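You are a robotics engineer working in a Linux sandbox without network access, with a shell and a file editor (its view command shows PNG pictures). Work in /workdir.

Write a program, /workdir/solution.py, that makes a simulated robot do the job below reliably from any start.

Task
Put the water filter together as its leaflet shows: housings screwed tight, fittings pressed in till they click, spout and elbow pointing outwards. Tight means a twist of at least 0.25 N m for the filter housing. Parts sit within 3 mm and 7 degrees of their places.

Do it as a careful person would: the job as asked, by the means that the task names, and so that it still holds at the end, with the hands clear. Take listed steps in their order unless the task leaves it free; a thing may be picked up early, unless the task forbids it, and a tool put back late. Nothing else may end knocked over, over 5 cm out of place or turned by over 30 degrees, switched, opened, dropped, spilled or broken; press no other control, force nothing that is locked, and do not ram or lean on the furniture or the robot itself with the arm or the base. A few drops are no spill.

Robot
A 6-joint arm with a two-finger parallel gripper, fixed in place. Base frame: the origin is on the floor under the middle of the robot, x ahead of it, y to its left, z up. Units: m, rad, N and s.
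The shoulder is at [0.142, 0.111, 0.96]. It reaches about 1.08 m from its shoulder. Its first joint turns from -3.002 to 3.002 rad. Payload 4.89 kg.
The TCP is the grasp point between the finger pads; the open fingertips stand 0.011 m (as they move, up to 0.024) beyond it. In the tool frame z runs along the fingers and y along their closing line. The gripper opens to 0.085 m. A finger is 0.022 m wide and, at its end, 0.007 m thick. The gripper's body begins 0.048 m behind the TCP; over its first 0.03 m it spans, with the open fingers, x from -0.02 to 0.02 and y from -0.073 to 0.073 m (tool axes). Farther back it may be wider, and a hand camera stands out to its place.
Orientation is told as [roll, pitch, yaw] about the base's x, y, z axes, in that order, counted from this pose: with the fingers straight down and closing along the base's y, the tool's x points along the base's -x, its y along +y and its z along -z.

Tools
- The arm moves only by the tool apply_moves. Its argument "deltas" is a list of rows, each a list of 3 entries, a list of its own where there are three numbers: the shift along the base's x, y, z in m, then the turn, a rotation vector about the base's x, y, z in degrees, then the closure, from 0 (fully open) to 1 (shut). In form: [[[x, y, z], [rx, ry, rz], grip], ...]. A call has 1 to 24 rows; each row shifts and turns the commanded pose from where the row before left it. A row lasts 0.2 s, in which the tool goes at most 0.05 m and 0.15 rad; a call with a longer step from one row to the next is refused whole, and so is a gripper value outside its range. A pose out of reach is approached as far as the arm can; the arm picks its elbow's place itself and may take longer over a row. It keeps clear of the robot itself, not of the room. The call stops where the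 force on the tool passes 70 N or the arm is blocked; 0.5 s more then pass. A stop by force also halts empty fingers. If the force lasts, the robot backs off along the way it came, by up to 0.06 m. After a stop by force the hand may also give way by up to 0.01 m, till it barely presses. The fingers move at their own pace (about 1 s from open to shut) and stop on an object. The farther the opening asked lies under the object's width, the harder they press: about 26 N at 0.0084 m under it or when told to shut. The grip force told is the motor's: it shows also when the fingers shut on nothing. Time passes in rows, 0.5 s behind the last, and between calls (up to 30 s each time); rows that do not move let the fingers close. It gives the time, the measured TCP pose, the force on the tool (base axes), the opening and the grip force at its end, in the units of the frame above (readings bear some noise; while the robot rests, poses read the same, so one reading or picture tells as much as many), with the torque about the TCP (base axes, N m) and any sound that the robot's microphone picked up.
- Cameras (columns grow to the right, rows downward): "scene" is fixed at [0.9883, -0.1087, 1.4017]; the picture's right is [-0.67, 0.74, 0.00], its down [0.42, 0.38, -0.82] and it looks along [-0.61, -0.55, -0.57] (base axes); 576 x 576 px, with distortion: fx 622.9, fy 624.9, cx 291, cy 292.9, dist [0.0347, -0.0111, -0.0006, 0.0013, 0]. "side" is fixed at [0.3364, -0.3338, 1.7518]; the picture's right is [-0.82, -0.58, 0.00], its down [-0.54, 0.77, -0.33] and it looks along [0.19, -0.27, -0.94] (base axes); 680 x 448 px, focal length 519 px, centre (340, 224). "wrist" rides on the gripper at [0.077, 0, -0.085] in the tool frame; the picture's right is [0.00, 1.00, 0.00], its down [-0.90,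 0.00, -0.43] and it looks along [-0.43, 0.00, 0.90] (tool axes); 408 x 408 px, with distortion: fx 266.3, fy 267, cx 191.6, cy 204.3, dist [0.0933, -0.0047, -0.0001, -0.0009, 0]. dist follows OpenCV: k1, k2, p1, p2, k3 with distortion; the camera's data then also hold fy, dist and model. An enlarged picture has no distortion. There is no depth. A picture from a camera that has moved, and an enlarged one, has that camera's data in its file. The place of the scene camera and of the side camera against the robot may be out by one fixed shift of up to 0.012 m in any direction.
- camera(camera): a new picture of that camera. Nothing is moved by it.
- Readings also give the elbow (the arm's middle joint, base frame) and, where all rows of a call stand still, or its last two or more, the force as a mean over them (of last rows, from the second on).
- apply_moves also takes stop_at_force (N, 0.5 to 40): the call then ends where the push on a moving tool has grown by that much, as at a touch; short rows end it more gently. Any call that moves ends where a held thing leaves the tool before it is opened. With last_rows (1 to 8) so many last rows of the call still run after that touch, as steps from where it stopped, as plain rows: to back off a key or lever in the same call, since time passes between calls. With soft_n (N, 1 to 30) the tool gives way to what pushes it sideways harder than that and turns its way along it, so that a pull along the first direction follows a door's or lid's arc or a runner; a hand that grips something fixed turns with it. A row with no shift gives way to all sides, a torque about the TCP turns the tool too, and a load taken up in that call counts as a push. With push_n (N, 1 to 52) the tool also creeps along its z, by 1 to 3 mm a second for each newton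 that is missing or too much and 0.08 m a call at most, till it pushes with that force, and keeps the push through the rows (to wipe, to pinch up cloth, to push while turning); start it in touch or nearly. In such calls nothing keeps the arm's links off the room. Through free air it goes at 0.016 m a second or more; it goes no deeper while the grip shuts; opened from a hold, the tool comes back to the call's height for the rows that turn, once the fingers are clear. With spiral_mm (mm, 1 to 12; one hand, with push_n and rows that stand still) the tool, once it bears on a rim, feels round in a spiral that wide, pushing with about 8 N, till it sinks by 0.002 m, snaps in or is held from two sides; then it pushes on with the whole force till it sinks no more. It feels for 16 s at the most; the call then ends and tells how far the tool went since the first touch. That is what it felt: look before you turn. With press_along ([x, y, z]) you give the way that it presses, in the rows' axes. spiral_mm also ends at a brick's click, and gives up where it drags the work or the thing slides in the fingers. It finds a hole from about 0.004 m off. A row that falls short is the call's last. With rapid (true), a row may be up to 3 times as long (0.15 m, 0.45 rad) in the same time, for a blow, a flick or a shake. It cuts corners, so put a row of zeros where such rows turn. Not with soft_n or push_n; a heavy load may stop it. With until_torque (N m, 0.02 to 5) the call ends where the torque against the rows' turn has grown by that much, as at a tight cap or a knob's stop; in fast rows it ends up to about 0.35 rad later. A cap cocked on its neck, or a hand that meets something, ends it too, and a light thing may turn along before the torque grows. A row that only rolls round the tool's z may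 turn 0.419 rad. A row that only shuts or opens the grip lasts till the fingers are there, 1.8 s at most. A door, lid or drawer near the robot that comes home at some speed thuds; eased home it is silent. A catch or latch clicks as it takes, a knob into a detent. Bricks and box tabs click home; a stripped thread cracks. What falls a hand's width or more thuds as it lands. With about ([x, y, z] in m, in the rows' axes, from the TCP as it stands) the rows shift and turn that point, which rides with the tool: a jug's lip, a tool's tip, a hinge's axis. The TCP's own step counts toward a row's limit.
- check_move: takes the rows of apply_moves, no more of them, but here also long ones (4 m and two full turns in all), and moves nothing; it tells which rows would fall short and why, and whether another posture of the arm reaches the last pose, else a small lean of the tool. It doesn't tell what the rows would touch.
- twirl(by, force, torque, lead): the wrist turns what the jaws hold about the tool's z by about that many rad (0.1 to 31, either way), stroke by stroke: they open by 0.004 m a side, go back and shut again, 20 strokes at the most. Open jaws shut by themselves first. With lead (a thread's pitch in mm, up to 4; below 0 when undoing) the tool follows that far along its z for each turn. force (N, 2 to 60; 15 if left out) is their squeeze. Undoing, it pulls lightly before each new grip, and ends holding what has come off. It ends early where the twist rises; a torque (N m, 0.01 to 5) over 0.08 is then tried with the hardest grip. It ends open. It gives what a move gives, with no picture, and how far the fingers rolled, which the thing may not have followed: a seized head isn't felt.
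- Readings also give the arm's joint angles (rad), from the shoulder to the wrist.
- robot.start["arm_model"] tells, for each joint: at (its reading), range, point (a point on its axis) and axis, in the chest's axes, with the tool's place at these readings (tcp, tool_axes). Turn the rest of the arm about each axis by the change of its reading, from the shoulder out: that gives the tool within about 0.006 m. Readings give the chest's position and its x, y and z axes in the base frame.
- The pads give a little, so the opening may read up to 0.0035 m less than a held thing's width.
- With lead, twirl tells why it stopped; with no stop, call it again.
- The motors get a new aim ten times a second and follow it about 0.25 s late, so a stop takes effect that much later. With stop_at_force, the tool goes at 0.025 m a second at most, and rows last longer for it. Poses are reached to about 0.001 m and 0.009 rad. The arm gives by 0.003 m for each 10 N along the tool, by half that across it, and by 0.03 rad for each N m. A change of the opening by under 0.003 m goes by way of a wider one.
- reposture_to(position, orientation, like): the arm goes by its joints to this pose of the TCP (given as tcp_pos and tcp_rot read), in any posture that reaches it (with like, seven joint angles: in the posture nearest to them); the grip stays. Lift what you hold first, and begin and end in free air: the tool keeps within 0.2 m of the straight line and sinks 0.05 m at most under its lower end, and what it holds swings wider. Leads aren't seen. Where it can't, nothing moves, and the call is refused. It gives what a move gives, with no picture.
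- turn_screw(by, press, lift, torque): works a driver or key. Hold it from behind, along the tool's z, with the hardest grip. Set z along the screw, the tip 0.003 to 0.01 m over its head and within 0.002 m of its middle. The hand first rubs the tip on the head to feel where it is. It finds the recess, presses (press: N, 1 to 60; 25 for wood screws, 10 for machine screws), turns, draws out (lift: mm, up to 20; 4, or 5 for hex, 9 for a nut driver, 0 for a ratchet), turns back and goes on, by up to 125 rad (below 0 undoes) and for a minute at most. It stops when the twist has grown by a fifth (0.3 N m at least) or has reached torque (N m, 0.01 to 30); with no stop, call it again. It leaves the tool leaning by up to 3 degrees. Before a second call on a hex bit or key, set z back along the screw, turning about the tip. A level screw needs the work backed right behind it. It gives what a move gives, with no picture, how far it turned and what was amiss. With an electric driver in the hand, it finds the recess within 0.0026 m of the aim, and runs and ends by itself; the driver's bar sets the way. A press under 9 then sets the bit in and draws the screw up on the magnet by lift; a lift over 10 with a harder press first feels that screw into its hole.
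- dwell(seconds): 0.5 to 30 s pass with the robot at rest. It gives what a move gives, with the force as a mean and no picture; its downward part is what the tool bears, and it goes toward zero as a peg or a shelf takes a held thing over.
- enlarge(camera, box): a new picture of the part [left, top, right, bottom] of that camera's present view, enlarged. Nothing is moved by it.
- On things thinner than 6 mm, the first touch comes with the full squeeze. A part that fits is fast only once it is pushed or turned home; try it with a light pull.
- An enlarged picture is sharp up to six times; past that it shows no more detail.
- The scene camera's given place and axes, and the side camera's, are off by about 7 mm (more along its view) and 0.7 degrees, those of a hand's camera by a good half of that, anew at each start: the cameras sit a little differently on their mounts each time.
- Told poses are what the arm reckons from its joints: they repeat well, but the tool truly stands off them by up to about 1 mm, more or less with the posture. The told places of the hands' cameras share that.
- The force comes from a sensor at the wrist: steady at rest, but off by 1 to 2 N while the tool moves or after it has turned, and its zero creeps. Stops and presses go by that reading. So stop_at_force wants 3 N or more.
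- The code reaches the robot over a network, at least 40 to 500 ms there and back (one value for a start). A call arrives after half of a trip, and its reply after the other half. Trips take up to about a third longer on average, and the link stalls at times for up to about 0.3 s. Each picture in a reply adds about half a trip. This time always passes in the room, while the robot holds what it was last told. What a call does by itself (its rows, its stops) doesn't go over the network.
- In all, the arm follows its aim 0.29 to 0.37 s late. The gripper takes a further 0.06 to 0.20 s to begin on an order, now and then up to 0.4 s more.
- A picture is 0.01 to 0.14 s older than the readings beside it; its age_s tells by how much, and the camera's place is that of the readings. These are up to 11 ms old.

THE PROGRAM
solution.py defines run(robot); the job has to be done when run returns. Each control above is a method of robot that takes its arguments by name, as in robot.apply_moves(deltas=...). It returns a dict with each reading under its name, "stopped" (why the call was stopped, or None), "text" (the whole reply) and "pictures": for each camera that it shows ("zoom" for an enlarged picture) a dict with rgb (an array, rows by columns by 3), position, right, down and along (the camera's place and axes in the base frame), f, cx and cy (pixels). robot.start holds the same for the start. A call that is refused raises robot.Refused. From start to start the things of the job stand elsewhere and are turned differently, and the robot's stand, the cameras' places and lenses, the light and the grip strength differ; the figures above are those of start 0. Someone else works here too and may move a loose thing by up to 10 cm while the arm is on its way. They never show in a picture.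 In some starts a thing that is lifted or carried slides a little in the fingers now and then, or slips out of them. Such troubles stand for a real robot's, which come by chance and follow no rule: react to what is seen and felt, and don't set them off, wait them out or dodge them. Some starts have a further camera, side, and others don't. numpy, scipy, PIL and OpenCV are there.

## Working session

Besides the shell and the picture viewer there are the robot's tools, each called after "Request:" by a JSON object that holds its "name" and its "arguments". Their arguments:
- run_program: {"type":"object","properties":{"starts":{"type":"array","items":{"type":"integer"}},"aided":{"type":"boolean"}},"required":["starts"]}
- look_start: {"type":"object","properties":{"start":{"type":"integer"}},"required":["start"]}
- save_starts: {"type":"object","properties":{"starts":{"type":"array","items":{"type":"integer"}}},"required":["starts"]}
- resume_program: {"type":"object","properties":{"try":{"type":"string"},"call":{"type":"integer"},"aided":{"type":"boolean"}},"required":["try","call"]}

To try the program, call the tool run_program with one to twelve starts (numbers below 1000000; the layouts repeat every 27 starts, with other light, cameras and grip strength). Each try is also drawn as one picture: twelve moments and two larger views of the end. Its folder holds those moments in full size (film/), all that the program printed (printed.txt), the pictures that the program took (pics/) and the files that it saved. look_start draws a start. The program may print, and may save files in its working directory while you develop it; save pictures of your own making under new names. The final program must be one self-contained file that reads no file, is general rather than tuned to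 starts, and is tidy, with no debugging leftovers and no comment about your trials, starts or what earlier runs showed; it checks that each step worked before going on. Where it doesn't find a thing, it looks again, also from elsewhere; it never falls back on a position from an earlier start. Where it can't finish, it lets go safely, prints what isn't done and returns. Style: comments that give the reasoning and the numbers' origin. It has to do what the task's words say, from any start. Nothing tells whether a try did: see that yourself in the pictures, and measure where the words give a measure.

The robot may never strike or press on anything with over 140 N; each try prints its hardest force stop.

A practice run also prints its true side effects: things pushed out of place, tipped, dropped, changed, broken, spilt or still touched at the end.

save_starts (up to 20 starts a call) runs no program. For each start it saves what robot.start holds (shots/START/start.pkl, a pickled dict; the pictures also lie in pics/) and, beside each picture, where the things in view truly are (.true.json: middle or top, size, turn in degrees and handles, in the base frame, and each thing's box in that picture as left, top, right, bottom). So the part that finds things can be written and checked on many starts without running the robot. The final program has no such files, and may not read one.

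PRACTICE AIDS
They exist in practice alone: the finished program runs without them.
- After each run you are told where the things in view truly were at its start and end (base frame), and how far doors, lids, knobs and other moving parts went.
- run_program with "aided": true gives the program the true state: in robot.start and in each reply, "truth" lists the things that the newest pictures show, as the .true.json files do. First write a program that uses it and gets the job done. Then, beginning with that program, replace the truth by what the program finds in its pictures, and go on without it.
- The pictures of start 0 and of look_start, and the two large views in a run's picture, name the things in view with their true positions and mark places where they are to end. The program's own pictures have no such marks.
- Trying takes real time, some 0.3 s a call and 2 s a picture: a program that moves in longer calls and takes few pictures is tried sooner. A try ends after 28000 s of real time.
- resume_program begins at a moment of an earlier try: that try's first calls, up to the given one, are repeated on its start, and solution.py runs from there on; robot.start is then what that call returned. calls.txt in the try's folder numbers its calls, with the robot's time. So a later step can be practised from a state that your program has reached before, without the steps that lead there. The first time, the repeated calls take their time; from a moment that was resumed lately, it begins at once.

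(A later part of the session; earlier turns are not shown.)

```bash
cd /workdir/dev; cat p3_arm.py
```

```text
# --------------------------------------------------------------------------
# The hand and the arm
# --------------------------------------------------------------------------

FULL_OPEN = 0.0853
DOWN = np.diag([-1.0, 1.0, -1.0, 1.0])  # the tool's axes with the fingers straight down
# The hand camera in the tool frame, as the task gives it: its columns are the
# picture's right, its down and its line of sight.
CAMERA = frame((0.077, 0, -0.0844), pitch=-25.44 * DEG) @ frame(yaw=90 * DEG)
PAD_HALF, PAD_LENGTH = 11 * MM, 37.5 * MM


def fingertip(opening):
    """How far the fingertips stand beyond the TCP. They swing on links of 57 mm,
    from 24 mm when shut to 11 mm when open."""
    return 24 * MM - (57 * MM - math.sqrt((57 * MM) ** 2 - (opening / 2 - 5.5 * MM) ** 2))


def finger_pieces(opening):
    """Corner points (mm) of one finger, and the (y, z) ends of its two links."""
    inner, tip = opening / 2 / MM, fingertip(opening) / MM
    driver = (np.interp(opening, (0, 0.043, 0.085), (55, 63, 64)),
              np.interp(opening, (0, 0.043, 0.085), (-64, -74, -86)))
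    knuckle, heel = (inner + 6, tip - 43), (inner + 21, tip - 50)
    return inner, tip, [(knuckle, (12.7, -78), 13), (heel, driver, 7), (knuckle, heel, 7)]


@lru_cache(maxsize=None)
def hand_balls(opening):
    """The hand as balls (x, y, z, radius) in the tool frame, measured from
    pictures. The bulky pieces carry a margin of 3 mm in their radius."""
    inner, tip, links = finger_pieces(opening)
    across = (-11, -5.5, 0, 5.5, 11)
    pieces = [(lattice(across, (inner, inner + 7.5), tip - np.arange(0, 38, 6.2)), 0),
              (lattice(across, (inner + 13.5,), tip - np.arange(6, 44, 6.2)), 0)]
    for start, end, half in links:
        pieces += [(lattice((-half, 0, half), (y,), (z,)), 8)
                   for y, z in np.linspace(start, end, 3 if start[1] - end[1] < 10 else 6)]
    pieces += [(points * (1, -1, 1), radius) for points, radius in pieces]
    pieces += [(lattice((-12, 0, 12), (-16, -8, 0, 8, 16), (-53,)), 4),  # palm
               (lattice((-10, 10), (-30, 30), (-70, -84)), 12),
               (circle(30, -105, count=12), 11),
               (lattice((0,), (0,), range(-135, -261, -25)), 43),  # body and flange
               (lattice((-54, -42), (-16, 0, 16), (-86, -103, -120)), 6),  # cable box
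               (lattice((50, 62), (0,), (-108,)), 11),  # camera and its bracket
               (place(CAMERA, lattice((-11, 0, 11), (-11, 0, 11), (-24, -12, -1))), 6)]
    return np.vstack([np.column_stack([points, np.full(len(points), radius * MM)])
                      for points, radius in pieces])


@lru_cache(maxsize=None)
def sweep(width, play):
    """The hand's balls both when it grips that width and when it is open by the play."""
    return np.unique(np.vstack([hand_balls(width), hand_balls(width + 2 * play)]), axis=0)


@lru_cache(maxsize=None)
def hand_solids(opening):
    """The fingers and their links as solids, for what they hide from the camera."""
    inner, tip, links = finger_pieces(opening)
    pieces = [lattice((-12, 12), (inner + 0.5, inner + 14), (tip + 1, tip - 45))]
    pieces += [np.vstack([lattice((-half - 7, half + 7), (y - 6, y + 7), (z - 7, z + 7))
                          for y, z in (start, end)]) for start, end, half in links]
    return [Solid(points * (1, side, 1)) for points in pieces for side in (1, -1)]


class Linkage:
    """Closed-form kinematics of the arm, in the posture that it starts in: three
    parallel joints in an upright plane, then two wrist joints."""

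    def __init__(self, start):
        model = start['arm_model']
        points = np.array(model['point']) + start['chest position']
        side, forward = np.array(model['axis'][1]), -np.array(model['axis'][5])
        tcp = np.add(model['tcp'], start['chest position'])
        self.shoulder = points[0]
        flat = [point - side * ((point - points[0]) @ side) for point in points]
        self.upper, self.fore = norm(flat[3] - flat[1]), norm(flat[4] - flat[3])
        self.offset = (points[5] - points[0]) @ side
        self.neck = (points[6] - points[5]) @ forward
        self.hand = (tcp - points[5]) @ np.array(model['tool_axes'])[:, 2]
        self.limits = np.delete(np.array(model['range']), 2, axis=0) + (0.08, -0.08)
        self.limits[0] = (-1.9, 1.95)  # beyond, check_move reports the robot's own body
        self.limits[2, 0] = 0.2  # a straighter elbow gives way too easily
        self.limits[4] = (0.35, math.pi - 0.35)  # away from the wrist's singularity

    def joints(self, pose):
        """The joint angles for a tool pose, or None if it is out of reach."""
        along = pose[:3, 2]
        wrist = pose[:3, 3] - self.hand * along - self.shoulder
        distance = math.hypot(wrist[0], wrist[1])
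        if distance < 0.25:
            return None
        pan = heading(wrist) - math.asin(self.offset / distance)
        c, s = math.cos(pan), math.sin(pan)
        ahead, aside = along[0] * c + along[1] * s, along[1] * c - along[0] * s
        pitch = math.atan2(-ahead, -along[2])
        x = wrist[0] * c + wrist[1] * s - self.neck * math.cos(pitch)
        z = wrist[2] + self.neck * math.sin(pitch)
        bend = (x * x + z * z - self.upper ** 2 - self.fore ** 2) / (2 * self.upper * self.fore)
        if abs(bend) > 1:
            return None
        elbow = math.acos(bend)
        lift = math.atan2(x, z) - math.atan2(self.fore * math.sin(elbow), self.upper + self.fore * bend)
        neck = np.array([c * math.cos(pitch), s * math.cos(pitch), -math.sin(pitch)])
        roll = math.atan2(neck @ pose[:3, 1], -neck @ pose[:3, 0])
        return np.array([pan, lift, elbow, lift + elbow - pitch, math.acos(aside), roll])

    def allowed(self, pose):
        """As joints(), but None also outside the joints' ranges."""
        angles = self.joints(pose)
        if angles is None or np.any(angles < self.limits[:, 0]) or np.any(angles > self.limits[:, 1]):
            return None
        # The upper arm meets the body when it leans back, the sooner the more it is turned left.
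        return angles if angles[1] > -0.42 + 0.22 * max(0.0, angles[0]) else None

    def skeleton(self, angles):
        """The elbow, the forearm's end, the wrist's first bend, and two axes."""
        pan, lift, elbow, wrist = angles[:4]
        ahead = np.array([math.cos(pan), math.sin(pan), 0])
        side = np.array([-ahead[1], ahead[0], 0])
        joint = self.shoulder + self.upper * (ahead * math.sin(lift) + UP * math.cos(lift))
        end = joint + self.fore * (ahead * math.sin(lift + elbow) + UP * math.cos(lift + elbow))
        neck = ahead * math.cos(lift + elbow - wrist) - UP * math.sin(lift + elbow - wrist)
        return joint, end, end + self.offset * side, side, neck

    def pose(self, angles):
        _, _, bend, side, neck = self.skeleton(angles)
        along = side * math.cos(angles[4]) - np.cross(neck, side) * math.sin(angles[4])
        across = np.cross(neck, along) * math.sin(angles[5]) - neck * math.cos(angles[5])
        pose = frame(bend + self.neck * neck + self.hand * along)
        pose[:3, :3] = np.column_stack([across, np.cross(along, across), along])
        return pose

    def balls(self, angles):
        """The forearm and wrist as balls: links of 40 mm radius, with 12 mm to spare."""
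        joint, end, bend, side, neck = self.skeleton(angles)
        points = np.vstack([np.linspace(joint, end, 9), np.linspace(end - 0.015 * side, bend, 5),
                            np.linspace(bend - 0.012 * neck, bend + self.neck * neck, 4)])
        return np.column_stack([points, np.full(len(points), 52 * MM)])


class Obstacles:
    """Things on the bench as upright columns with rounded box footprints. Nothing
    overhangs in this model, so a pose that is free stays free when raised."""

    def __init__(self):
        self.rows, self.owners = [], []

    def add(self, pose, half_x, half_y, radius, top, bore=0.0, owner=None):
        yaw = heading(pose[:3, 0])
        self.rows.append((pose[0, 3], pose[1, 3], math.cos(yaw), math.sin(yaw),
                          half_x, half_y, radius, top, bore))
        self.owners.append(owner)

    def add_thing(self, thing):
        for solid in thing.kind.solids:
            points = place(thing.pose, solid.points)
            top = points[:, 2].max()
            if solid.axis is not None and abs(thing.pose[2, :3] @ solid.axis) > 0.98:
                middle = place(thing.pose, solid.centre)
                radius = norm((points - middle)[:, :2], axis=1).max()
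                self.add(frame(middle), 0, 0, radius, top, solid.bore, thing)
            else:
                (x, y), size, angle = cv2.minAreaRect((points[:, :2] / MM).astype(np.float32))
                self.add(at_mm(x, y, yaw=angle * DEG), size[0] * MM / 2, size[1] * MM / 2, 0, top,
                         owner=thing)

    @cached_property
    def table(self):
        return np.array(self.rows, np.float32).reshape(-1, 9)

    def gaps(self, balls):
        """The least distance of the balls from each column, up to 40 mm."""
        x, y, _, _, half_x, half_y, radius, top, _ = self.table.T
        low = (balls[:, :3] - balls[:, 3:]).min(axis=0) - 40 * MM
        high = (balls[:, :3] + balls[:, 3:]).max(axis=0) + 40 * MM
        size = np.hypot(half_x, half_y) + radius
        near = ((top > low[2]) & (x + size > low[0]) & (x - size < high[0])
                & (y + size > low[1]) & (y - size < high[1]))
        gaps = np.full(len(top), 40 * MM)
        if near.any():
            x, y, cos, sin, half_x, half_y, radius, top, bore = self.table[near].T[:, :, None]
            balls = balls.astype(np.float32)
            dx, dy = balls[:, 0] - x, balls[:, 1] - y
            u, v = np.abs(dx * cos + dy * sin) - half_x, np.abs(dy * cos - dx * sin) - half_y
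            out = np.hypot(np.maximum(u, 0), np.maximum(v, 0)) + np.minimum(np.maximum(u, v), 0)
            out = np.where(bore > 0, np.maximum(out - radius, bore - out), out - radius)
            over = balls[:, 2] - top
            distance = (np.hypot(np.maximum(out, 0), np.maximum(over, 0))
                        + np.minimum(np.maximum(out, over), 0) - balls[:, 3])
            gaps[near] = np.minimum(distance.min(axis=1), 40 * MM)
        return gaps

    def gap(self, balls):
        return self.gaps(balls).min(initial=40 * MM)


def moved_balls(pose, balls):
    return np.column_stack([place(pose, balls[:, :3]), balls[:, 3]])


def over_table(balls):
    return (balls[:, 2] - balls[:, 3]).min() - TABLE


class Arm:
    """Moves the robot and keeps track of the tool's pose.

    The tool follows commanded steps more closely (0.3 mm) than its readings
    tell (0.5 mm), so the pose is the sum of the steps, set right by each hand
    picture, whose camera pose is the finest reading there is."""

    def __init__(self, robot):
        self.robot, self.reply = robot, robot.start
        self.linkage = Linkage(robot.start)
        self.pose = self.measured()
        self.closure = 0.0
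        self.mount, self.gains = np.eye(4), np.ones(3)
        self.heard = ''

    def measured(self):
        pose = frame(self.reply['tcp_pos'])
        pose[:3, :3] = Rotation.from_euler('xyz', self.reply['tcp_rot']).as_matrix()
        return pose @ DOWN

    @property
    def opening(self):
        return round(self.reply['opening'], 3)

    def take(self, reply):
        """Note a reply and return why its call ended early, or None. After a stop
        the arm's own aim is where it stands."""
        self.reply = reply
        self.heard += ' ' + str(reply.get('heard', ''))
        stopped = reply['stopped'] or ('out of reach' if 'out of reach' in reply['text'] else None)
        if stopped:
            self.pose = self.measured()
        return stopped

    def follow(self, poses, **options):
        """Go through the poses, a row each. Returns why it stopped, or None."""
        for first in range(0, len(poses), 24):
            rows = []
            for pose in poses[first:first + 24]:
                rows.append([(pose[:3, 3] - self.pose[:3, 3]).tolist(),
                             (turn_between(self.pose, pose) / DEG).tolist(), self.closure])
                self.pose = pose
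            stopped = self.take(self.robot.apply_moves(deltas=rows, **options))
            if stopped:
                return stopped
        return None

    @staticmethod
    def line(start, end, stride=40 * MM):
        """Rows along a straight line, within the limits of 0.05 m and 0.15 rad."""
        shift, turn = end[:3, 3] - start[:3, 3], turn_between(start, end)
        count = math.ceil(max(norm(shift) / stride, norm(turn) / 0.148, 0.5))
        return [twist(shift * k / count, turn * k / count, start[:3, 3]) @ start
                for k in range(1, count + 1)]

    def swing(self, first, last):
        """Rows along a straight line in joint space, which never leaves the reach."""
        count = 1
        while True:
            poses = [self.linkage.pose(angles) for angles in np.linspace(first, last, count + 1)]
            worst = max(max(norm(b[:3, 3] - a[:3, 3]) / 0.047, norm(turn_between(a, b)) / 0.142)
                        for a, b in zip(poses, poses[1:]))
            if worst <= 1:
                return poses[1:]
            count = max(count + 1, int(count * worst))

    def move(self, pose, stride=40 * MM):
        stopped = self.follow(self.line(self.pose, pose, stride))
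        if stopped:
            raise Trouble(stopped)

    def feel(self, pose, force, stride=2 * MM):
        """Go straight towards a pose until the push grows by `force`; True if it did.
        The arm stops 0.25 s late, which adds about 4 N for each millimetre of stride."""
        return bool(self.follow(self.line(self.pose, pose, stride) + [pose] * 2, stop_at_force=force))

    def set_opening(self, opening):
        """Set the opening that the fingers go to with the next rows."""
        self.closure = float(np.clip(1 - opening / FULL_OPEN, 0, 1))

    def fingers(self, opening):
        self.set_opening(opening)
        self.follow([self.pose])

    def body(self, pose, angles, load):
        """Balls of the hand with its load, and of the arm."""
        return moved_balls(pose, load), self.linkage.balls(angles)

    def raised(self, pose, z):
        """The pose at the height z and its joint angles, moved in or out as far as
        the arm's reach needs it."""
        inwards = unit((self.linkage.shoulder - pose[:3, 3]) * (1, 1, 0))
        for pull in sorted(np.arange(-15, 21) * 10 * MM, key=abs):
            high = shifted(pose, (z - pose[2, 3]) * UP + pull * inwards)
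            angles = self.linkage.joints(high)
            if angles is not None and angles[2] > 0.17 and angles[1] > -0.44 + 0.22 * max(0.0, angles[0]):
                return high, angles
        return None, None

    def route(self, goal, obstacles, load, wary=None):
        """Rows that go up, across and down to the goal, no higher than it takes to
        keep 15 mm from everything, or None. `wary` holds further obstacles that
        count only on the way across."""
        def gap(pose, *sets):
            angles = self.linkage.joints(pose)
            if angles is None:
                return -1.0
            hand, arm = self.body(pose, angles, load)
            return min(over_table(hand), *(found.gap(balls) for found in sets for balls in (hand, arm)))

        def upright_or_free(low, high):
            return (norm((high - low)[:2, 3]) < 1 * MM
                    or all(gap(pose, obstacles) > min(8 * MM, gap(low, obstacles))
                           for pose in self.line(low, high, 15 * MM)))

        start = self.pose
        for z in np.arange(min(start[2, 3], goal[2, 3]), 1.25, 15 * MM):
            (rise, first), (drop, last) = (self.raised(end, max(z, end[2, 3])) for end in (start, goal))
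            if rise is None or drop is None:
                continue
            across = self.swing(first, last)
            checks = [rise, drop] + [self.linkage.pose(angles)
                                     for angles in np.linspace(first, last, 2 * len(across) + 1)]
            if (all(gap(pose, obstacles, wary or obstacles) >= 15 * MM for pose in checks)
                    and upright_or_free(start, rise) and upright_or_free(goal, drop)):
                # Rows of rest keep the lagging arm from cutting corners, and let it settle.
                up = self.line(start, rise) + [rise] if rise[2, 3] - start[2, 3] > 2 * MM else []
                down = [drop] + self.line(drop, goal) if drop[2, 3] - goal[2, 3] > 2 * MM else []
                rows = (up + across + down)[:-1] + [goal] * 3
                return [pose for a, b in zip([start] + rows, rows) for pose in self.line(a, b, 0.0495)]
        return None

    def enlarged(self, x, y, half):
        box = [int(x - half), int(y - half), int(x + half), int(y + half)]
        return self.robot.enlarge(camera='wrist', box=box)['pictures']['zoom']

    def picture(self, target=None, span=None):
        """A hand picture `span` wide about a target. With no span it is the whole
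        view, pieced together from four enlarged quarters for their finer detail."""
        lens = self.robot.start['pictures']['wrist']
        size = lens['rgb'].shape[0]
        if span is None:
            half = size // 4 + 3
            picture = mosaic([self.enlarged(x, y, half) for x in (half, size - half) for y in (half, size - half)])
        else:
            local = place(inv(self.pose @ CAMERA @ self.mount), target)
            middle = np.array([lens['cx'], lens['cy']]) + lens['f'] * local[:2] / local[2]
            half = int(np.clip(lens['f'] * span / local[2], size / 6, size) / 2)
            picture = self.enlarged(*np.clip(middle, half, size - half).astype(int), half)
        view = View(picture, self.mount, self.gains)
        self.pose = view.told @ inv(CAMERA)
        view.hand = [(solid, self.pose) for solid in hand_solids(self.opening)]
        return view
```

```bash
cd /workdir/dev; cat p4_a_bench.py
```

```text
# --------------------------------------------------------------------------
# The bench: where everything is
# --------------------------------------------------------------------------

# The loose things, tall ones first since they hide the others.
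LOOSE = [HOUSING] * 3 + list(CARTRIDGES.values()) + [BLOCK, SPOUT, METER, VALVE, STOPPER, ELBOW] \
    + [BUNG] * 3 + [SEAL] * 3
TALLEST = 0.215  # the spout in its block
MOVED_BY = 0.10  # how far someone else may move a loose thing
# The workplace in the rack's frame (mm), with +y towards the base: the spots to look
# at, which cover the mat and its rim, and the usual place of the board of rods.
SURVEY = ((-330, 50), (-330, 280), (-50, 300), (230, 280), (230, 50), (-50, 30))
RODS_AT = (-388, 198)
# What the other jobs keep beside the mat, as (x range, y range, top).
FURNITURE = [((-900, -470), (-80, 700), 70), ((-455, -405), (15, 75), 22), ((410, 900), (-80, 700), 170)]
# The x ranges in which the leaflets may stand. They lean back from y = 390 on.
LEAFLETS, LEAFLET_FOOT = ((-900, -430), (-350, 225), (400, 900)), 390
# A true thing's support is over 0.5 in nearly all views, a false one's under 0.4.
FOUND, GONE = 0.42, 0.25


class Bench:
    """Keeps the poses of the fixtures and of all loose things up to date."""

    def __init__(self, arm):
        self.arm = arm
        self.base, self.rack, self.rods = Thing(BASE), Thing(RACK), Thing(RODS)
        self.things = [Thing(kind) for kind in LOOSE]
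        self.block = self.things[LOOSE.index(BLOCK)]
        self.held = None
        self.surveyed = False
        self.refuted = []  # (kind, spot) where a close look showed no such thing

    def known(self, without=()):
        return [thing for thing in [self.base, self.rack, self.rods] + self.things
                if thing.pose is not None and thing is not self.held and thing not in without]

    def lost(self):
        return [thing for thing in self.things if thing.pose is None]

    def loose(self):
        return [thing for thing in self.known() if thing in self.things and not thing.mounted]

    # ---- Moving about

    def furniture(self):
        """Boxes for what stands round the mat, with the leaflets as flights of steps.
        A part that lies level with a leaflet shows that the leaflet ends before it."""
        boxes = list(FURNITURE)
        for left, right in LEAFLETS:
            for thing in self.loose():
                x, y, _ = place(inv(self.rack.pose) @ thing.pose, thing.kind.solids[0].points).T / MM
                if y.max() > LEAFLET_FOOT + 15 and left < x.mean() < right:
                    left, right = (left, x.min() - 20) if x.mean() > (left + right) / 2 else (x.max() + 20, right)
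            boxes += [((left, right), (LEAFLET_FOOT + 15 * k, 700), 30 + 30 * k) for k in range(9)]
        return boxes

    def obstacles(self, without=()):
        """All that the hand has to avoid. Until the bench has been surveyed, that
        is a blanket as high as the tallest part."""
        found = Obstacles()
        if not self.surveyed:
            found.add(frame(), 1.5, 1.5, 0, TABLE + TALLEST)
        for thing in self.known(without):
            found.add_thing(thing)
        if self.rack.pose is not None:
            for (x0, x1), (y0, y1), top in self.furniture():
                found.add(self.rack.pose @ at_mm((x0 + x1) / 2, (y0 + y1) / 2),
                          (x1 - x0) / 2 * MM, (y1 - y0) / 2 * MM, 0, TABLE + top * MM)
        return found

    def whereabouts(self):
        """Where the loose things could be by now if someone has moved them."""
        found = Obstacles()
        for thing in self.loose():
            if thing.kind is not SPOUT:
                found.add(frame(thing.centre), 0, 0, MOVED_BY + 30 * MM, thing.heights[1])
        for thing in self.lost():
            found.add(frame(), 1.5, 1.5, 0, TABLE + min(thing.kind.height, HOUSING.height))
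        return found

    def way(self, pose, load=None):
        """Rows to a pose, if possible above all that may have been moved, or None."""
        load = hand_balls(self.arm.opening) if load is None else load
        obstacles = self.obstacles()
        return (self.arm.route(pose, obstacles, load, self.whereabouts())
                or self.arm.route(pose, obstacles, load))

    def go(self, pose, load=None):
        rows = self.way(pose, load)
        stopped = self.arm.follow(rows) if rows else 'found no free way for the arm'
        if stopped:
            raise Trouble(stopped)

    def viewpoints(self, target, distance, slant, unlike):
        """Free tool poses that show a target from that distance, best first. The
        line of sight should be `slant` off the vertical, and the camera should be
        turned otherwise than in the views `unlike`."""
        now = self.arm.linkage.joints(self.arm.pose)
        ranked = []
        for yaw, pitch in itertools.product(range(0, 360, 15), (37, 25, 12, 0, -12, -25)):
            tool = frame(yaw=yaw * DEG, pitch=pitch * DEG) @ DOWN
            camera = tool @ CAMERA
            sight = camera[:3, :3] @ unit(np.array([0, -0.2, 1]))  # clear of the fingers
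            tool = shifted(tool, target - distance * sight - camera[:3, 3])
            angles = self.arm.linkage.allowed(tool)
            if angles is not None:
                alike = sum(max(0, 0.35 + 0.65 * camera[:3, 0] @ view.axes[:, 0]) ** 2 for view in unlike)
                cost = (abs(math.acos(-sight[2]) - slant) + 0.4 * alike
                        + (0.05 * np.abs(angles - now).max() if now is not None else 0))
                ranked.append((cost, len(ranked), tool, angles))
        obstacles, hand = self.obstacles(), hand_balls(self.arm.opening)
        for _, _, tool, angles in sorted(ranked):
            balls = np.vstack(self.arm.body(tool, angles, hand))
            if min(obstacles.gap(balls), over_table(balls)) > 20 * MM:
                yield tool

    def look(self, target, distance, span=None, slant=0.0, unlike=(), at=None):
        """A picture of a target, `span` wide if that is given, from where most of the
        thing `at` shows. Where no viewpoint is free, it is taken from farther off."""
        others = self.cover(target, [at])
        for least, far in itertools.product((0.7, 0), distance * np.array([1, 1.2, 1.45, 1.75, 2.1])):
            for tool in itertools.islice(self.viewpoints(target, far, slant, unlike), 40):
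                if at and 1 - hidden((tool @ CAMERA)[:3, 3], place(at.pose, at.kind.balls[:, :3]),
                                     others).mean() < least:
                    continue
                if self.way(tool):
                    self.go(tool)
                    return self.arm.picture(target, span)
        raise Trouble('found no viewpoint')

    # ---- The first look round

    def guess_base(self):
        """Where the fixed cameras see the base, or else the spot they are aimed at."""
        pictures = self.arm.robot.start['pictures']
        views = [View(pictures[name]) for name in ('scene', 'side') if name in pictures]
        for view in views:
            pose = find_base(view)
            if pose is not None:
                return pose[:3, 3]
        return views[0].on_level(views[0].middle, TABLE)

    def find_fixtures(self):
        """Find the base and the rack from high up; returns the views taken."""
        guess = self.guess_base()
        for spot in np.vstack([guess, guess + circle(200, 0, count=6)]):
            views = [self.look(spot, 0.48)]
            self.base.pose = find_base(views[0])
            if self.base.pose is not None:
                break
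        else:
            raise Trouble('found no filter base')
        for _ in range(4):
            views.append(self.look(self.base.pose[:3, 3], 0.48, unlike=views))
            self.rack.pose = find_rack(views, self.base.pose)
            if self.rack.pose is not None:
                return views
        raise Trouble('found no rack')

    def survey_views(self, shift=(0, 0), distance=0.40):
        views = []
        for spot in np.add(SURVEY, shift):
            views.append(self.look(place(self.rack.pose, (*spot * MM, 0)), distance, unlike=views[-1:]))
        return views

    def tune_camera(self, views):
        arm = self.arm
        arm.mount, self.base.pose = calibrate(views, self.base.pose, posed(self.loose()))
        for view in views:
            view.correct(arm.mount, view.gains)
        arm.gains = white_gains(views, self.base.pose)
        for view in views:
            view.correct(arm.mount, arm.gains)
        self.rack.pose = self.weigh(views, RACK, self.rack.pose, [self.rack], span=25 * MM)[1]

    def explore(self):
        """Find everything, and calibrate the hand camera on the base."""
        views = self.find_fixtures() + self.survey_views()
        self.tune_camera(views)
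        usual = self.rack.pose @ at_mm(*RODS_AT)
        score, self.rods.pose = self.weigh(views, RODS, usual, span=50 * MM)
        if score < GONE:
            self.rods.pose = usual
        self.search(self.whole_plan(views))
        self.surveyed = all(thing.kind is not SPOUT for thing in self.lost())
        # Views from nearer by tell a shift of the camera from a tilt.
        near = []
        for _ in range(3):
            near.append(self.look(self.base.centre, 0.22, slant=15 * DEG, unlike=near))
        self.tune_camera(views + near)

    # ---- Finding things

    def cover(self, spot, without=()):
        """The solids that may hide something at a spot."""
        return posed(thing for thing in self.known(without)
                     if norm((thing.centre - spot)[:2]) < 0.12 + thing.kind.radius)

    def weigh(self, views, kind, seed, without=(), sigma=ON_FLAT, span=4 * MM):
        """The support for a thing near a seed pose and its fitted pose, from the
        views that show it best."""
        middle = place(seed, kind.centre)
        others = self.cover(middle, without)
        shares = [outline(view, kind, seed, others)[2] * view.scale(middle) ** 0.3
                  if view.inside(view.project(middle), -20) else 0 for view in views]
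        chosen = [views[index] for index in np.argsort(shares)[::-1][:4] if shares[index] > 0.4 * max(shares)]
        if not chosen:
            return 0.0, seed
        pose = slide(chosen[0], kind, seed, span, others)[1]
        pose = refine(chosen, kind, pose, sigma, others, (6, 4, 3, 2))
        return support(chosen, kind, pose, others), pose

    def lodgings(self, kind, pose):
        """The poses in which a thing that seems to rest there on the bench may truly
        be: on the bench, on a fixture, or hung by its shoulder in a hole or on an edge."""
        pose = shifted(pose, (TABLE - place(pose, kind.points)[:, 2].min()) * UP)
        for fixture in self.known([thing for thing in self.things if thing is not self.block]):
            half_x, half_y, top = fixture.kind.solids[0].points.max(axis=0)
            x, y, _ = place(inv(fixture.pose), place(pose, kind.centre))
            outside = max(abs(x) - half_x, abs(y) - half_y)
            if outside > 12 * MM or fixture.kind is kind:
                continue
            if kind is BLOCK or fixture is self.base and any(
                    math.hypot(x / MM - u, y / MM - v) < radius
                    for sites, radius in ((NECKS, 24), (PORTS, 13)) for u, v in sites.values()):
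                return []
            lifts = [lift for lift, may in ((0.0, outside > -4 * MM), (top, outside < 4 * MM)) if may]
            if kind.stem and tilt(pose) < 0.1 and (outside > 0 or fixture is not self.base):
                lifts.append(top - kind.stem)
            return [shifted(pose, lift * UP) for lift in lifts]
        return [pose]

    def candidates(self, plan, kind, count, without=()):
        """(support, pose) of the likeliest things of a kind in a plan, best first."""
        rests = range(kind is SPOUT, len(kind.rests))  # the spout cannot stand by itself
        seeds = [pose for rest in rests for seed in plan.seeds(kind, rest, count)
                 for pose in self.lodgings(kind, seed)]
        found = [self.weigh(plan.views, kind, seed, without) for seed in seeds]
        if kind is SPOUT and self.block.pose is not None:
            turns = [self.block.pose @ at_mm(0, 0, BLOCK_TOP - STEM, yaw * DEG) for yaw in range(0, 360, 8)]
            turns.sort(key=lambda pose: -sum(slide(view, kind, pose, 5 * MM)[0] for view in plan.views))
            found += [self.weigh(plan.views, kind, pose, without, LEANING, 0) for pose in turns[:5]]
        return sorted(found, key=lambda entry: -entry[0])

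    def whole_plan(self, views):
        return Plan(views, self.rack.pose @ at_mm(-60, 170), 0.50, 0.28)

    def taken(self, kind, pose):
        """Whether something else is known to be at a pose, or known not to be."""
        middle = place(pose, kind.centre)
        x, y, _ = place(inv(self.rack.pose), middle) / MM
        if any(x0 < x < x1 and y0 < y < y1 for (x0, x1), (y0, y1), _ in FURNITURE):
            return True
        for thing in self.known([self.base, self.rack, self.rods]):
            nested = len({kind, thing.kind}) == 2 and {kind, thing.kind} & {SEAL, BLOCK, SPOUT}
            if not nested and norm(thing.centre - middle) < 0.45 * (kind.radius + thing.kind.radius):
                return True
        return any(other is kind and norm(spot - middle) < 12 * MM for other, spot in self.refuted)

    def search(self, plan):
        """Give the lost things the best places that a plan shows for them."""
        for kind in dict.fromkeys(thing.kind for thing in self.lost()):
            wanted = [thing for thing in self.lost() if thing.kind is kind]
            for score, pose in self.candidates(plan, kind, 3 + LOOSE.count(kind)):
                if wanted and score > FOUND and not self.taken(kind, pose):
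                    wanted.pop().pose = pose

    def check(self, views):
        """Mark as lost the loose things that the views should show but do not."""
        for thing in self.loose():
            others = self.cover(thing.centre, [thing])
            showing = [view for view in views if view.inside(view.project(thing.centre))
                       and outline(view, thing.kind, thing.pose, others)[2] > 0.6]
            if showing and self.weigh(showing, thing.kind, thing.pose, [thing])[0] < GONE:
                thing.was_at, thing.pose = thing.centre, None

    def recover(self):
        """Find whatever is lost: about its last place, then all over the bench,
        then from other viewpoints. A fall may have upset the neighbours too."""
        for thing in self.lost():
            if thing.pose is None and thing.was_at is not None:
                spot, views = np.append(thing.was_at[:2], TABLE), []
                for _ in range(2):
                    views.append(self.look(spot, 0.30, slant=12 * DEG, unlike=views))
                self.check(views)
                self.search(Plan(views, frame(spot), 0.17, 0.17))
        for shift, distance in (((0, 0), 0.40), ((-60, 40), 0.33), ((60, -50), 0.33)):
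            if self.lost():
                views = self.survey_views(shift, distance)
                self.check(views)
                self.search(self.whole_plan(views))
        self.surveyed = True

    def study(self, thing):
        """Get a thing's exact pose from two close-ups; True if it is still there."""
        kind, middle = thing.kind, thing.centre
        span, views = 2.6 * kind.radius + 40 * MM, []
        for _ in range(2):
            views.append(self.look(middle, 0.19 + kind.radius, span, 22 * DEG, views, at=thing))
        plan = Plan(views, frame((*middle[:2], thing.heights[0])), 0.5 * span, 0.5 * span, span / 110)
        found = [entry for entry in self.candidates(plan, kind, 2, [thing])
                 if norm(place(entry[1], kind.centre) - middle) < kind.radius + 10 * MM][:3]
        found.append(self.weigh(views, kind, thing.pose, [thing]))
        # It may also lean on something, if that explains the pictures clearly better.
        for _, pose in list(found):
            score, pose = self.weigh(views, kind, pose, [thing], LEANING if kind is SPOUT else PROPPED, 0)
            found.append((score - 0.06 * (kind is not SPOUT), pose))
        score, pose = max(found, key=lambda entry: entry[0])
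        thing.was_at, thing.pose = middle, None
        if score > FOUND and not self.taken(kind, pose):
            thing.pose = pose
        return thing.pose is not None
```

```bash
cd /workdir/dev; cat p4_b_plan.py; cat p5_job.py; cat build.sh
```

```text
# --------------------------------------------------------------------------
# Planning: how to hold a part so that it can be both taken and set down
# --------------------------------------------------------------------------

# The hand always comes and goes straight down and up, so only the poses at the two
# ends need checking. The arm is true to about 1 mm, and a fitted pose to 1 mm more.
SIDE_GAP, FLOOR_GAP = 2.5 * MM, 1.2 * MM
PLAYS = (6 * MM, 3.5 * MM)  # between each open pad and the part: roomy, or tight
LEANS = sorted({sign * lean for sign in (1, -1)
                for lean in (0, 8, 15, 22, 30, 38, 45, 53, 60, 75, 90, 105, 120, 128, 135, 150, 165, 180)})
Hold = namedtuple('Hold', 'grip tool middle family cost')
Transfer = namedtuple('Transfer', 'cost hold play source target seat')


class Seat:
    """A place for a part, at `offset` in a fixture's frame. The part has to go in
    by `depth` (mm) against up to `force`, and is looked at from the heights `stations`.
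    It may point any way unless it is `aimed`."""

    def __init__(self, fixture, offset, depth=0.0, force=4.0, stations=(), aimed=False):
        self.fixture, self.offset, self.force, self.aimed = fixture, offset, force, aimed
        self.depth = depth * MM
        self.stations = [height * MM for height in (*stations, depth + 8)]

    @property
    def pose(self):
        return self.fixture.pose @ self.offset

    def poses(self, kind):
        """All the poses that would do for a part."""
        if self.aimed or kind.is_round and tilt(self.pose) < 0.1:
            return likenesses(kind, self.pose)
        about = place(self.pose, (0, 0, 0) if tilt(self.pose) < 0.1 else kind.centre)
        return [pose for yaw in range(0, 360, 15)
                for pose in likenesses(kind, twist(turn=yaw * DEG * UP, about=about) @ self.pose)]


def likenesses(kind, pose):
    """A pose and its turns about a round part's axis, as far as the fingers, which
    close along the part's y, stay about level."""
    if not kind.is_round:
        return [pose]
    if abs(pose[2, 2]) > 0.95:
        return [pose @ frame(yaw=yaw * DEG) for yaw in range(0, 360, 15)]
    level = heading(pose[2, :2])
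    return [pose @ frame(yaw=level), pose @ frame(yaw=level + math.pi)]


def floor_under(kind, pose):
    """The height that the fingertips have to keep above. A stem may be in a hole."""
    return place(pose, kind.points)[:, 2].min() + (kind.stem if tilt(pose) < 0.2 else 0.0)


def pinches(kind):
    """Grips across the outermost points of a lying part, from any side. They serve
    to fetch it out from beside a wall, where no finger fits for a proper grip."""
    found = []
    for rest, yaw in itertools.product(kind.rests, range(0, 180, 15)):
        turned = frame(yaw=yaw * DEG) @ rest
        points = place(turned, kind.points) / MM
        first, second = (points[np.abs(points[:, 1] - end) < 0.3].mean(axis=0)
                         for end in (points[:, 1].min(), points[:, 1].max()))
        along, width, rise = np.abs(second - first)
        # The line between the two points has to lie well within the friction's cone.
        if abs(rest[2, 2]) < 0.7 and math.hypot(along, rise) < 0.35 * width and along < 12 and width < 60:
            middle = (*(first + second)[:2] / 2, min(first[2], second[2]))
            axes = inv(turned) @ frame(np.multiply(middle, MM), pitch=90 * DEG)
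            found.append(Grip(round(width, 1), -along / 2 - 2, along / 2 + 2, (0, 180), axes, 4, along + 3.5))
    return found


@lru_cache(maxsize=None)
def holds(kind):
    """All ways to hold a part. The tool leans about its closing line, and the middle
    of the grip lies `aside` of the pads' centre line and `depth` from their tips."""
    found = []
    asides, depths = lattice((0, -4, 4, -7, 7, -9.5, 9.5), (0, 0.7, 1.5, 2.2, 3, 4.5, 6, 8, 11, 15), (0,)).T[:2]
    for number, grip in enumerate([*kind.grips, *pinches(kind)]):
        line = place(grip.axes, np.outer(np.linspace(grip.low, grip.high, 25), UP))
        length, middle, tip = grip.high - grip.low, line.mean(axis=0), fingertip(grip.width)
        spots = np.column_stack([asides, 0 * asides, tip - depths])
        for azimuth, lean in itertools.product(grip.azimuths, LEANS):
            turned = grip.axes @ frame(yaw=azimuth * DEG, pitch=lean * DEG) @ DOWN
            x, _, z = (spots[:, None] + (line - middle) @ turned[:3, :3]).T
            contacts = length * np.mean((np.abs(x) < PAD_HALF) & (z < tip) & (z > tip - PAD_LENGTH), axis=0)
            # A long line of contact, well inside the pads, keeps a part from tipping or dropping.
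            costs = 1.5 * (1 - contacts / length) + 30 * np.abs(asides) + 20 * np.maximum(0, 8 * MM - depths)
            costs += 0.3 * number if number < len(kind.grips) else 1.5
            for spot, cost in zip(spots[contacts > grip.cover], costs[contacts > grip.cover]):
                tool = shifted(turned, middle - turned[:3, :3] @ spot - turned[:3, 3])
                found.append(Hold(grip, tool, middle, (number, azimuth, lean), cost))
    return found


def headroom(kind, pose, hold):
    """How far the hand has to rise from a part for its fingertips to clear it."""
    tips = place(pose @ hold.tool, [(x, 0, fingertip(hold.grip.width)) for x in (-PAD_HALF, PAD_HALF)])
    return place(pose, kind.points)[:, 2].max() - tips[:, 2].min() + 12 * MM


@lru_cache(maxsize=None)
def hold_table(kind):
    """The holds' tool poses, widths, fingertip lengths and costs as arrays."""
    return [np.array(column) for column in zip(*(
        (hold.tool, hold.grip.width, fingertip(hold.grip.width), hold.cost) for hold in holds(kind)))]


def lean_cost(lean):
    return 0.4 * lean + 0.8 * lean ** 2


def least_lean(kind, poses, most):
    """For each hold, the least lean of the tool among the part's poses at which the
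    fingertips stay off the floor; infinite if there is none up to `most`."""
    tools, widths, tips, _ = hold_table(kind)
    least = np.full(len(tools), np.inf)
    for height_row, floor in {(tuple(pose[2].round(4)), round(floor_under(kind, pose), 4)) for pose in poses}:
        x, y, z, height = (np.array(height_row) @ tools).T
        lowest = height + z * tips - np.abs(x) * PAD_HALF - np.abs(y) * (widths / 2 + 7.5 * MM)
        lean = np.arccos(np.clip(-z, -1, 1))
        least = np.where((lowest > floor + FLOOR_GAP) & (lean < most), np.minimum(least, lean), least)
    return least


class Planner:
    """Chooses grasps and places. Its costs are in arbitrary units; 1 is about a lean
    of 50 degrees, or a neighbour that is barely missed."""

    def __init__(self, bench):
        self.bench, self.arm = bench, bench.arm

    def strain(self, tool, grip, play, obstacles, rise):
        """The cost of a tool pose, with the fingers both open and shut; infinite
        where it, or the pose `rise` above it, cannot be had."""
        linkage = self.arm.linkage
        angles = linkage.allowed(tool)
        if angles is None or linkage.allowed(shifted(tool, rise * UP)) is None:
            return math.inf
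        hand, arm = self.arm.body(tool, angles, sweep(grip.width, play))
        if min(over_table(hand) - FLOOR_GAP + 0.1 * MM, over_table(arm)) < 0:
            return math.inf
        hand[:, 2] += SIDE_GAP - FLOOR_GAP + 0.1 * MM
        gaps = np.minimum(obstacles.gaps(hand), obstacles.gaps(arm))
        if gaps.min(initial=1) < SIDE_GAP:
            return math.inf
        return (lean_cost(tilt(tool @ DOWN)) + np.sum(np.maximum(0, 1 - gaps / (15 * MM)) ** 2)
                + max(0.0, 0.6 - angles[2]) + 0.02 * abs(angles[5]))

    def best_pose(self, kind, poses, hold, play, obstacles, rise=0.0):
        """(cost, pose) of the easiest among a part's poses for a hold. The hand must
        be able to rise clear of the part, and at least by `rise`."""
        rise = max(rise, headroom(kind, poses[0], hold))
        costs = [self.strain(pose @ hold.tool, hold.grip, play, obstacles, rise) for pose in poses]
        hand = hand_balls(hold.grip.width + 2 * play).copy()
        hand[:, 3] = np.maximum(0, hand[:, 3] - 3 * MM)  # the part's own place is known well
        for index in np.argsort(costs)[:6]:
            itself = Obstacles()
            itself.add_thing(Thing(kind, poses[index]))
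            if costs[index] < math.inf and itself.gap(moved_balls(poses[index] @ hold.tool, hand)) > 1.5 * MM:
                return costs[index], poses[index]
        return math.inf, None

    def transfer(self, thing, seat, source=None, without=(), only=None):
        """The best Transfer of a thing (as if at `source`) to a seat, or None. With no
        seat, the part is to stay where it is. `only` picks out the holds to try."""
        kind = thing.kind
        sources = likenesses(kind, thing.pose if source is None else source)
        targets = seat.poses(kind) if seat else sources
        obstacles = self.bench.obstacles([thing, *without])
        bounds = (hold_table(kind)[3] + lean_cost(least_lean(kind, sources, 62 * DEG))
                  + lean_cost(least_lean(kind, targets, 93 * DEG)))
        best, tried = Transfer(math.inf, None, None, None, None, seat), Counter()
        for index in np.argsort(bounds):
            hold = holds(kind)[index]
            if bounds[index] >= best.cost:
                break
            tried[hold.family] += 1
            too_weak = hold.grip.bears < (seat.force if seat else math.inf)
            if tried[hold.family] > 3 or too_weak or only and not only(hold):
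                continue
            for extra, play in zip((0, 0.5), PLAYS):
                taking, start = self.best_pose(kind, sources, hold, play, obstacles)
                cost, end = hold.cost + extra + taking, start
                if seat and cost < best.cost:
                    setting, end = self.best_pose(kind, targets, hold, PLAYS[-1], obstacles, seat.stations[0])
                    cost += setting
                if cost < best.cost:
                    best = Transfer(cost, hold, play, start, end, seat)
        return best if best.hold else None

    def free_spots(self, thing, near, count=3):
        """Roomy spots on the mat, not too far from `near`, in the rack's frame."""
        rack, obstacles = self.bench.rack.pose, self.bench.obstacles([thing])
        ranked = []
        for spot in lattice(range(-250, 251, 20), range(50, 331, 20), (0,)):
            there = place(rack, spot)
            room = obstacles.gap(np.array([[*there, thing.kind.radius + 10 * MM]]))
            reach = norm((there - self.arm.linkage.shoulder)[:2])
            if room > -5 * MM:
                ranked.append((norm((there - near)[:2]) - 10 * room + 3 * max(0.0, reach - 0.7), *spot))
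        spots = []
        for _, *spot in sorted(ranked):
            if len(spots) < count and all(norm(np.subtract(spot, other)) > 70 * MM for other in spots):
                spots.append(spot)
        return spots

    def stands(self, thing):
        """Seats where a part can stand upright for a while. The rack has holes for the
        parts with a stem, and the spout has its block."""
        bench, kind = self.bench, thing.kind
        if not kind.stem:
            return [Seat(bench.rack, frame(spot)) for spot in self.free_spots(thing, bench.base.centre)]
        sink = kind.stem / MM
        seats = [Seat(bench.rack, at_mm(x, 0, RACK_TOP - sink), sink, 6)
                 for x in (WIDE_HOLES if kind is BUNG else NARROW_HOLES)]
        if kind is SPOUT and bench.block.pose is not None:
            seats.append(Seat(bench.block, at_mm(0, 0, BLOCK_TOP - sink), sink, 6))
        obstacles = bench.obstacles([thing, bench.rack, bench.block])
        return [seat for seat in seats if obstacles.gap(np.array([[*seat.pose[:3, 3], 30 * MM]])) > 0]

    def beds(self, thing):
        """Seats where a part can lie on its side. A round one may be let go at 112
        degrees already: it falls back on its head only from beyond 124."""
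        kind = thing.kind
        rests = [rest for rest in kind.rests if abs(rest[2, 2]) < 0.7]
        rests += [kind.resting(112, 0)] if kind.is_round and kind.stem else []
        return [Seat(self.bench.rack, frame(spot) @ rest)
                for spot in self.free_spots(thing, self.bench.base.centre) for rest in rests]

    def options(self, thing, seats):
        return sorted(filter(None, (self.transfer(thing, seat) for seat in seats)), key=lambda move: move.cost)

    def towards(self, thing, seat):
        """The next Transfer on a part's way to its seat, or None: straight there if
        that is easy, else to a stand for a new grip, else just out into the open."""
        direct = self.transfer(thing, seat)
        if direct and direct.cost < 4:
            return direct
        for detour in self.options(thing, self.stands(thing)):
            onward = self.transfer(thing, seat, detour.target)
            if onward:
                return direct if direct and direct.cost < detour.cost + onward.cost else detour
        return direct or next(iter(self.options(thing, self.beds(thing))), None)

    def aside(self, thing):
        """A Transfer that gets a part out of the way, or None."""
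        return next(iter(self.options(thing, self.stands(thing)) or self.options(thing, self.beds(thing))), None)

    def neighbours(self, thing, spot):
        """The other loose parts within the hand's width of a spot, nearest first."""
        near = [(norm((other.centre - spot)[:2]), index, other) for index, other in enumerate(self.bench.loose())
                if other is not thing and other.kind.grips]
        return [other for distance, _, other in sorted(near) if distance < 0.13]

    def on_top(self, thing, pose):
        """The loose parts that lie on or over a part at that pose."""
        found = []
        for other in self.neighbours(thing, pose[:3, 3]):
            column = Obstacles()
            column.add_thing(other)
            if other.heights[1] > pose[2, 3] and column.gap(moved_balls(pose, thing.kind.balls)) < -1.5 * MM:
                found.append(other)
        return found


# --------------------------------------------------------------------------
# The job
# --------------------------------------------------------------------------

HOUSING_FOOT = 35.0  # height on the base when tight; it meets its thread 6 mm higher


def steps(bench):
    """(kind, seat) of all parts in the order of the leaflet."""
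    base = bench.base
    for x, y in NECKS.values():
        yield SEAL, Seat(base, at_mm(x, y, PLATE_TOP), NECK_TOP - PLATE_TOP, 4)
    for paint, (x, y) in NECKS.items():
        yield CARTRIDGES[paint], Seat(base, at_mm(x, y, NECK_TOP), SPIGOT_TOP - NECK_TOP, 6)
    for paint in NECKS:
        cartridge = bench.things[LOOSE.index(CARTRIDGES[paint])]
        yield BUNG, Seat(cartridge, at_mm(0, 0, CARTRIDGE_TOP - BUNG_STEM), BUNG_STEM, 8)
    for x, y in NECKS.values():
        yield HOUSING, Seat(base, at_mm(x, y, HOUSING_FOOT + 6), NECK_TOP - HOUSING_FOOT - 6, 4, (125,))
    # The spout's port is at the base's +x end and the elbow's at its -x end.
    for kind, paint, yaw in ((METER, 'black', None), (STOPPER, 'red', None), (VALVE, 'orange', None),
                             (SPOUT, 'steel', 0.0), (ELBOW, 'blue', math.pi)):
        yield kind, Seat(base, at_mm(*PORTS[paint], PORT_TOP - STEM, yaw or 0.0), STEM, 10, aimed=yaw is not None)
cd /workdir/dev; cat p1_parts.py p2_vision.py p3_arm.py p4_*.py p5_*.py > main.py 2>/dev/null; true
```

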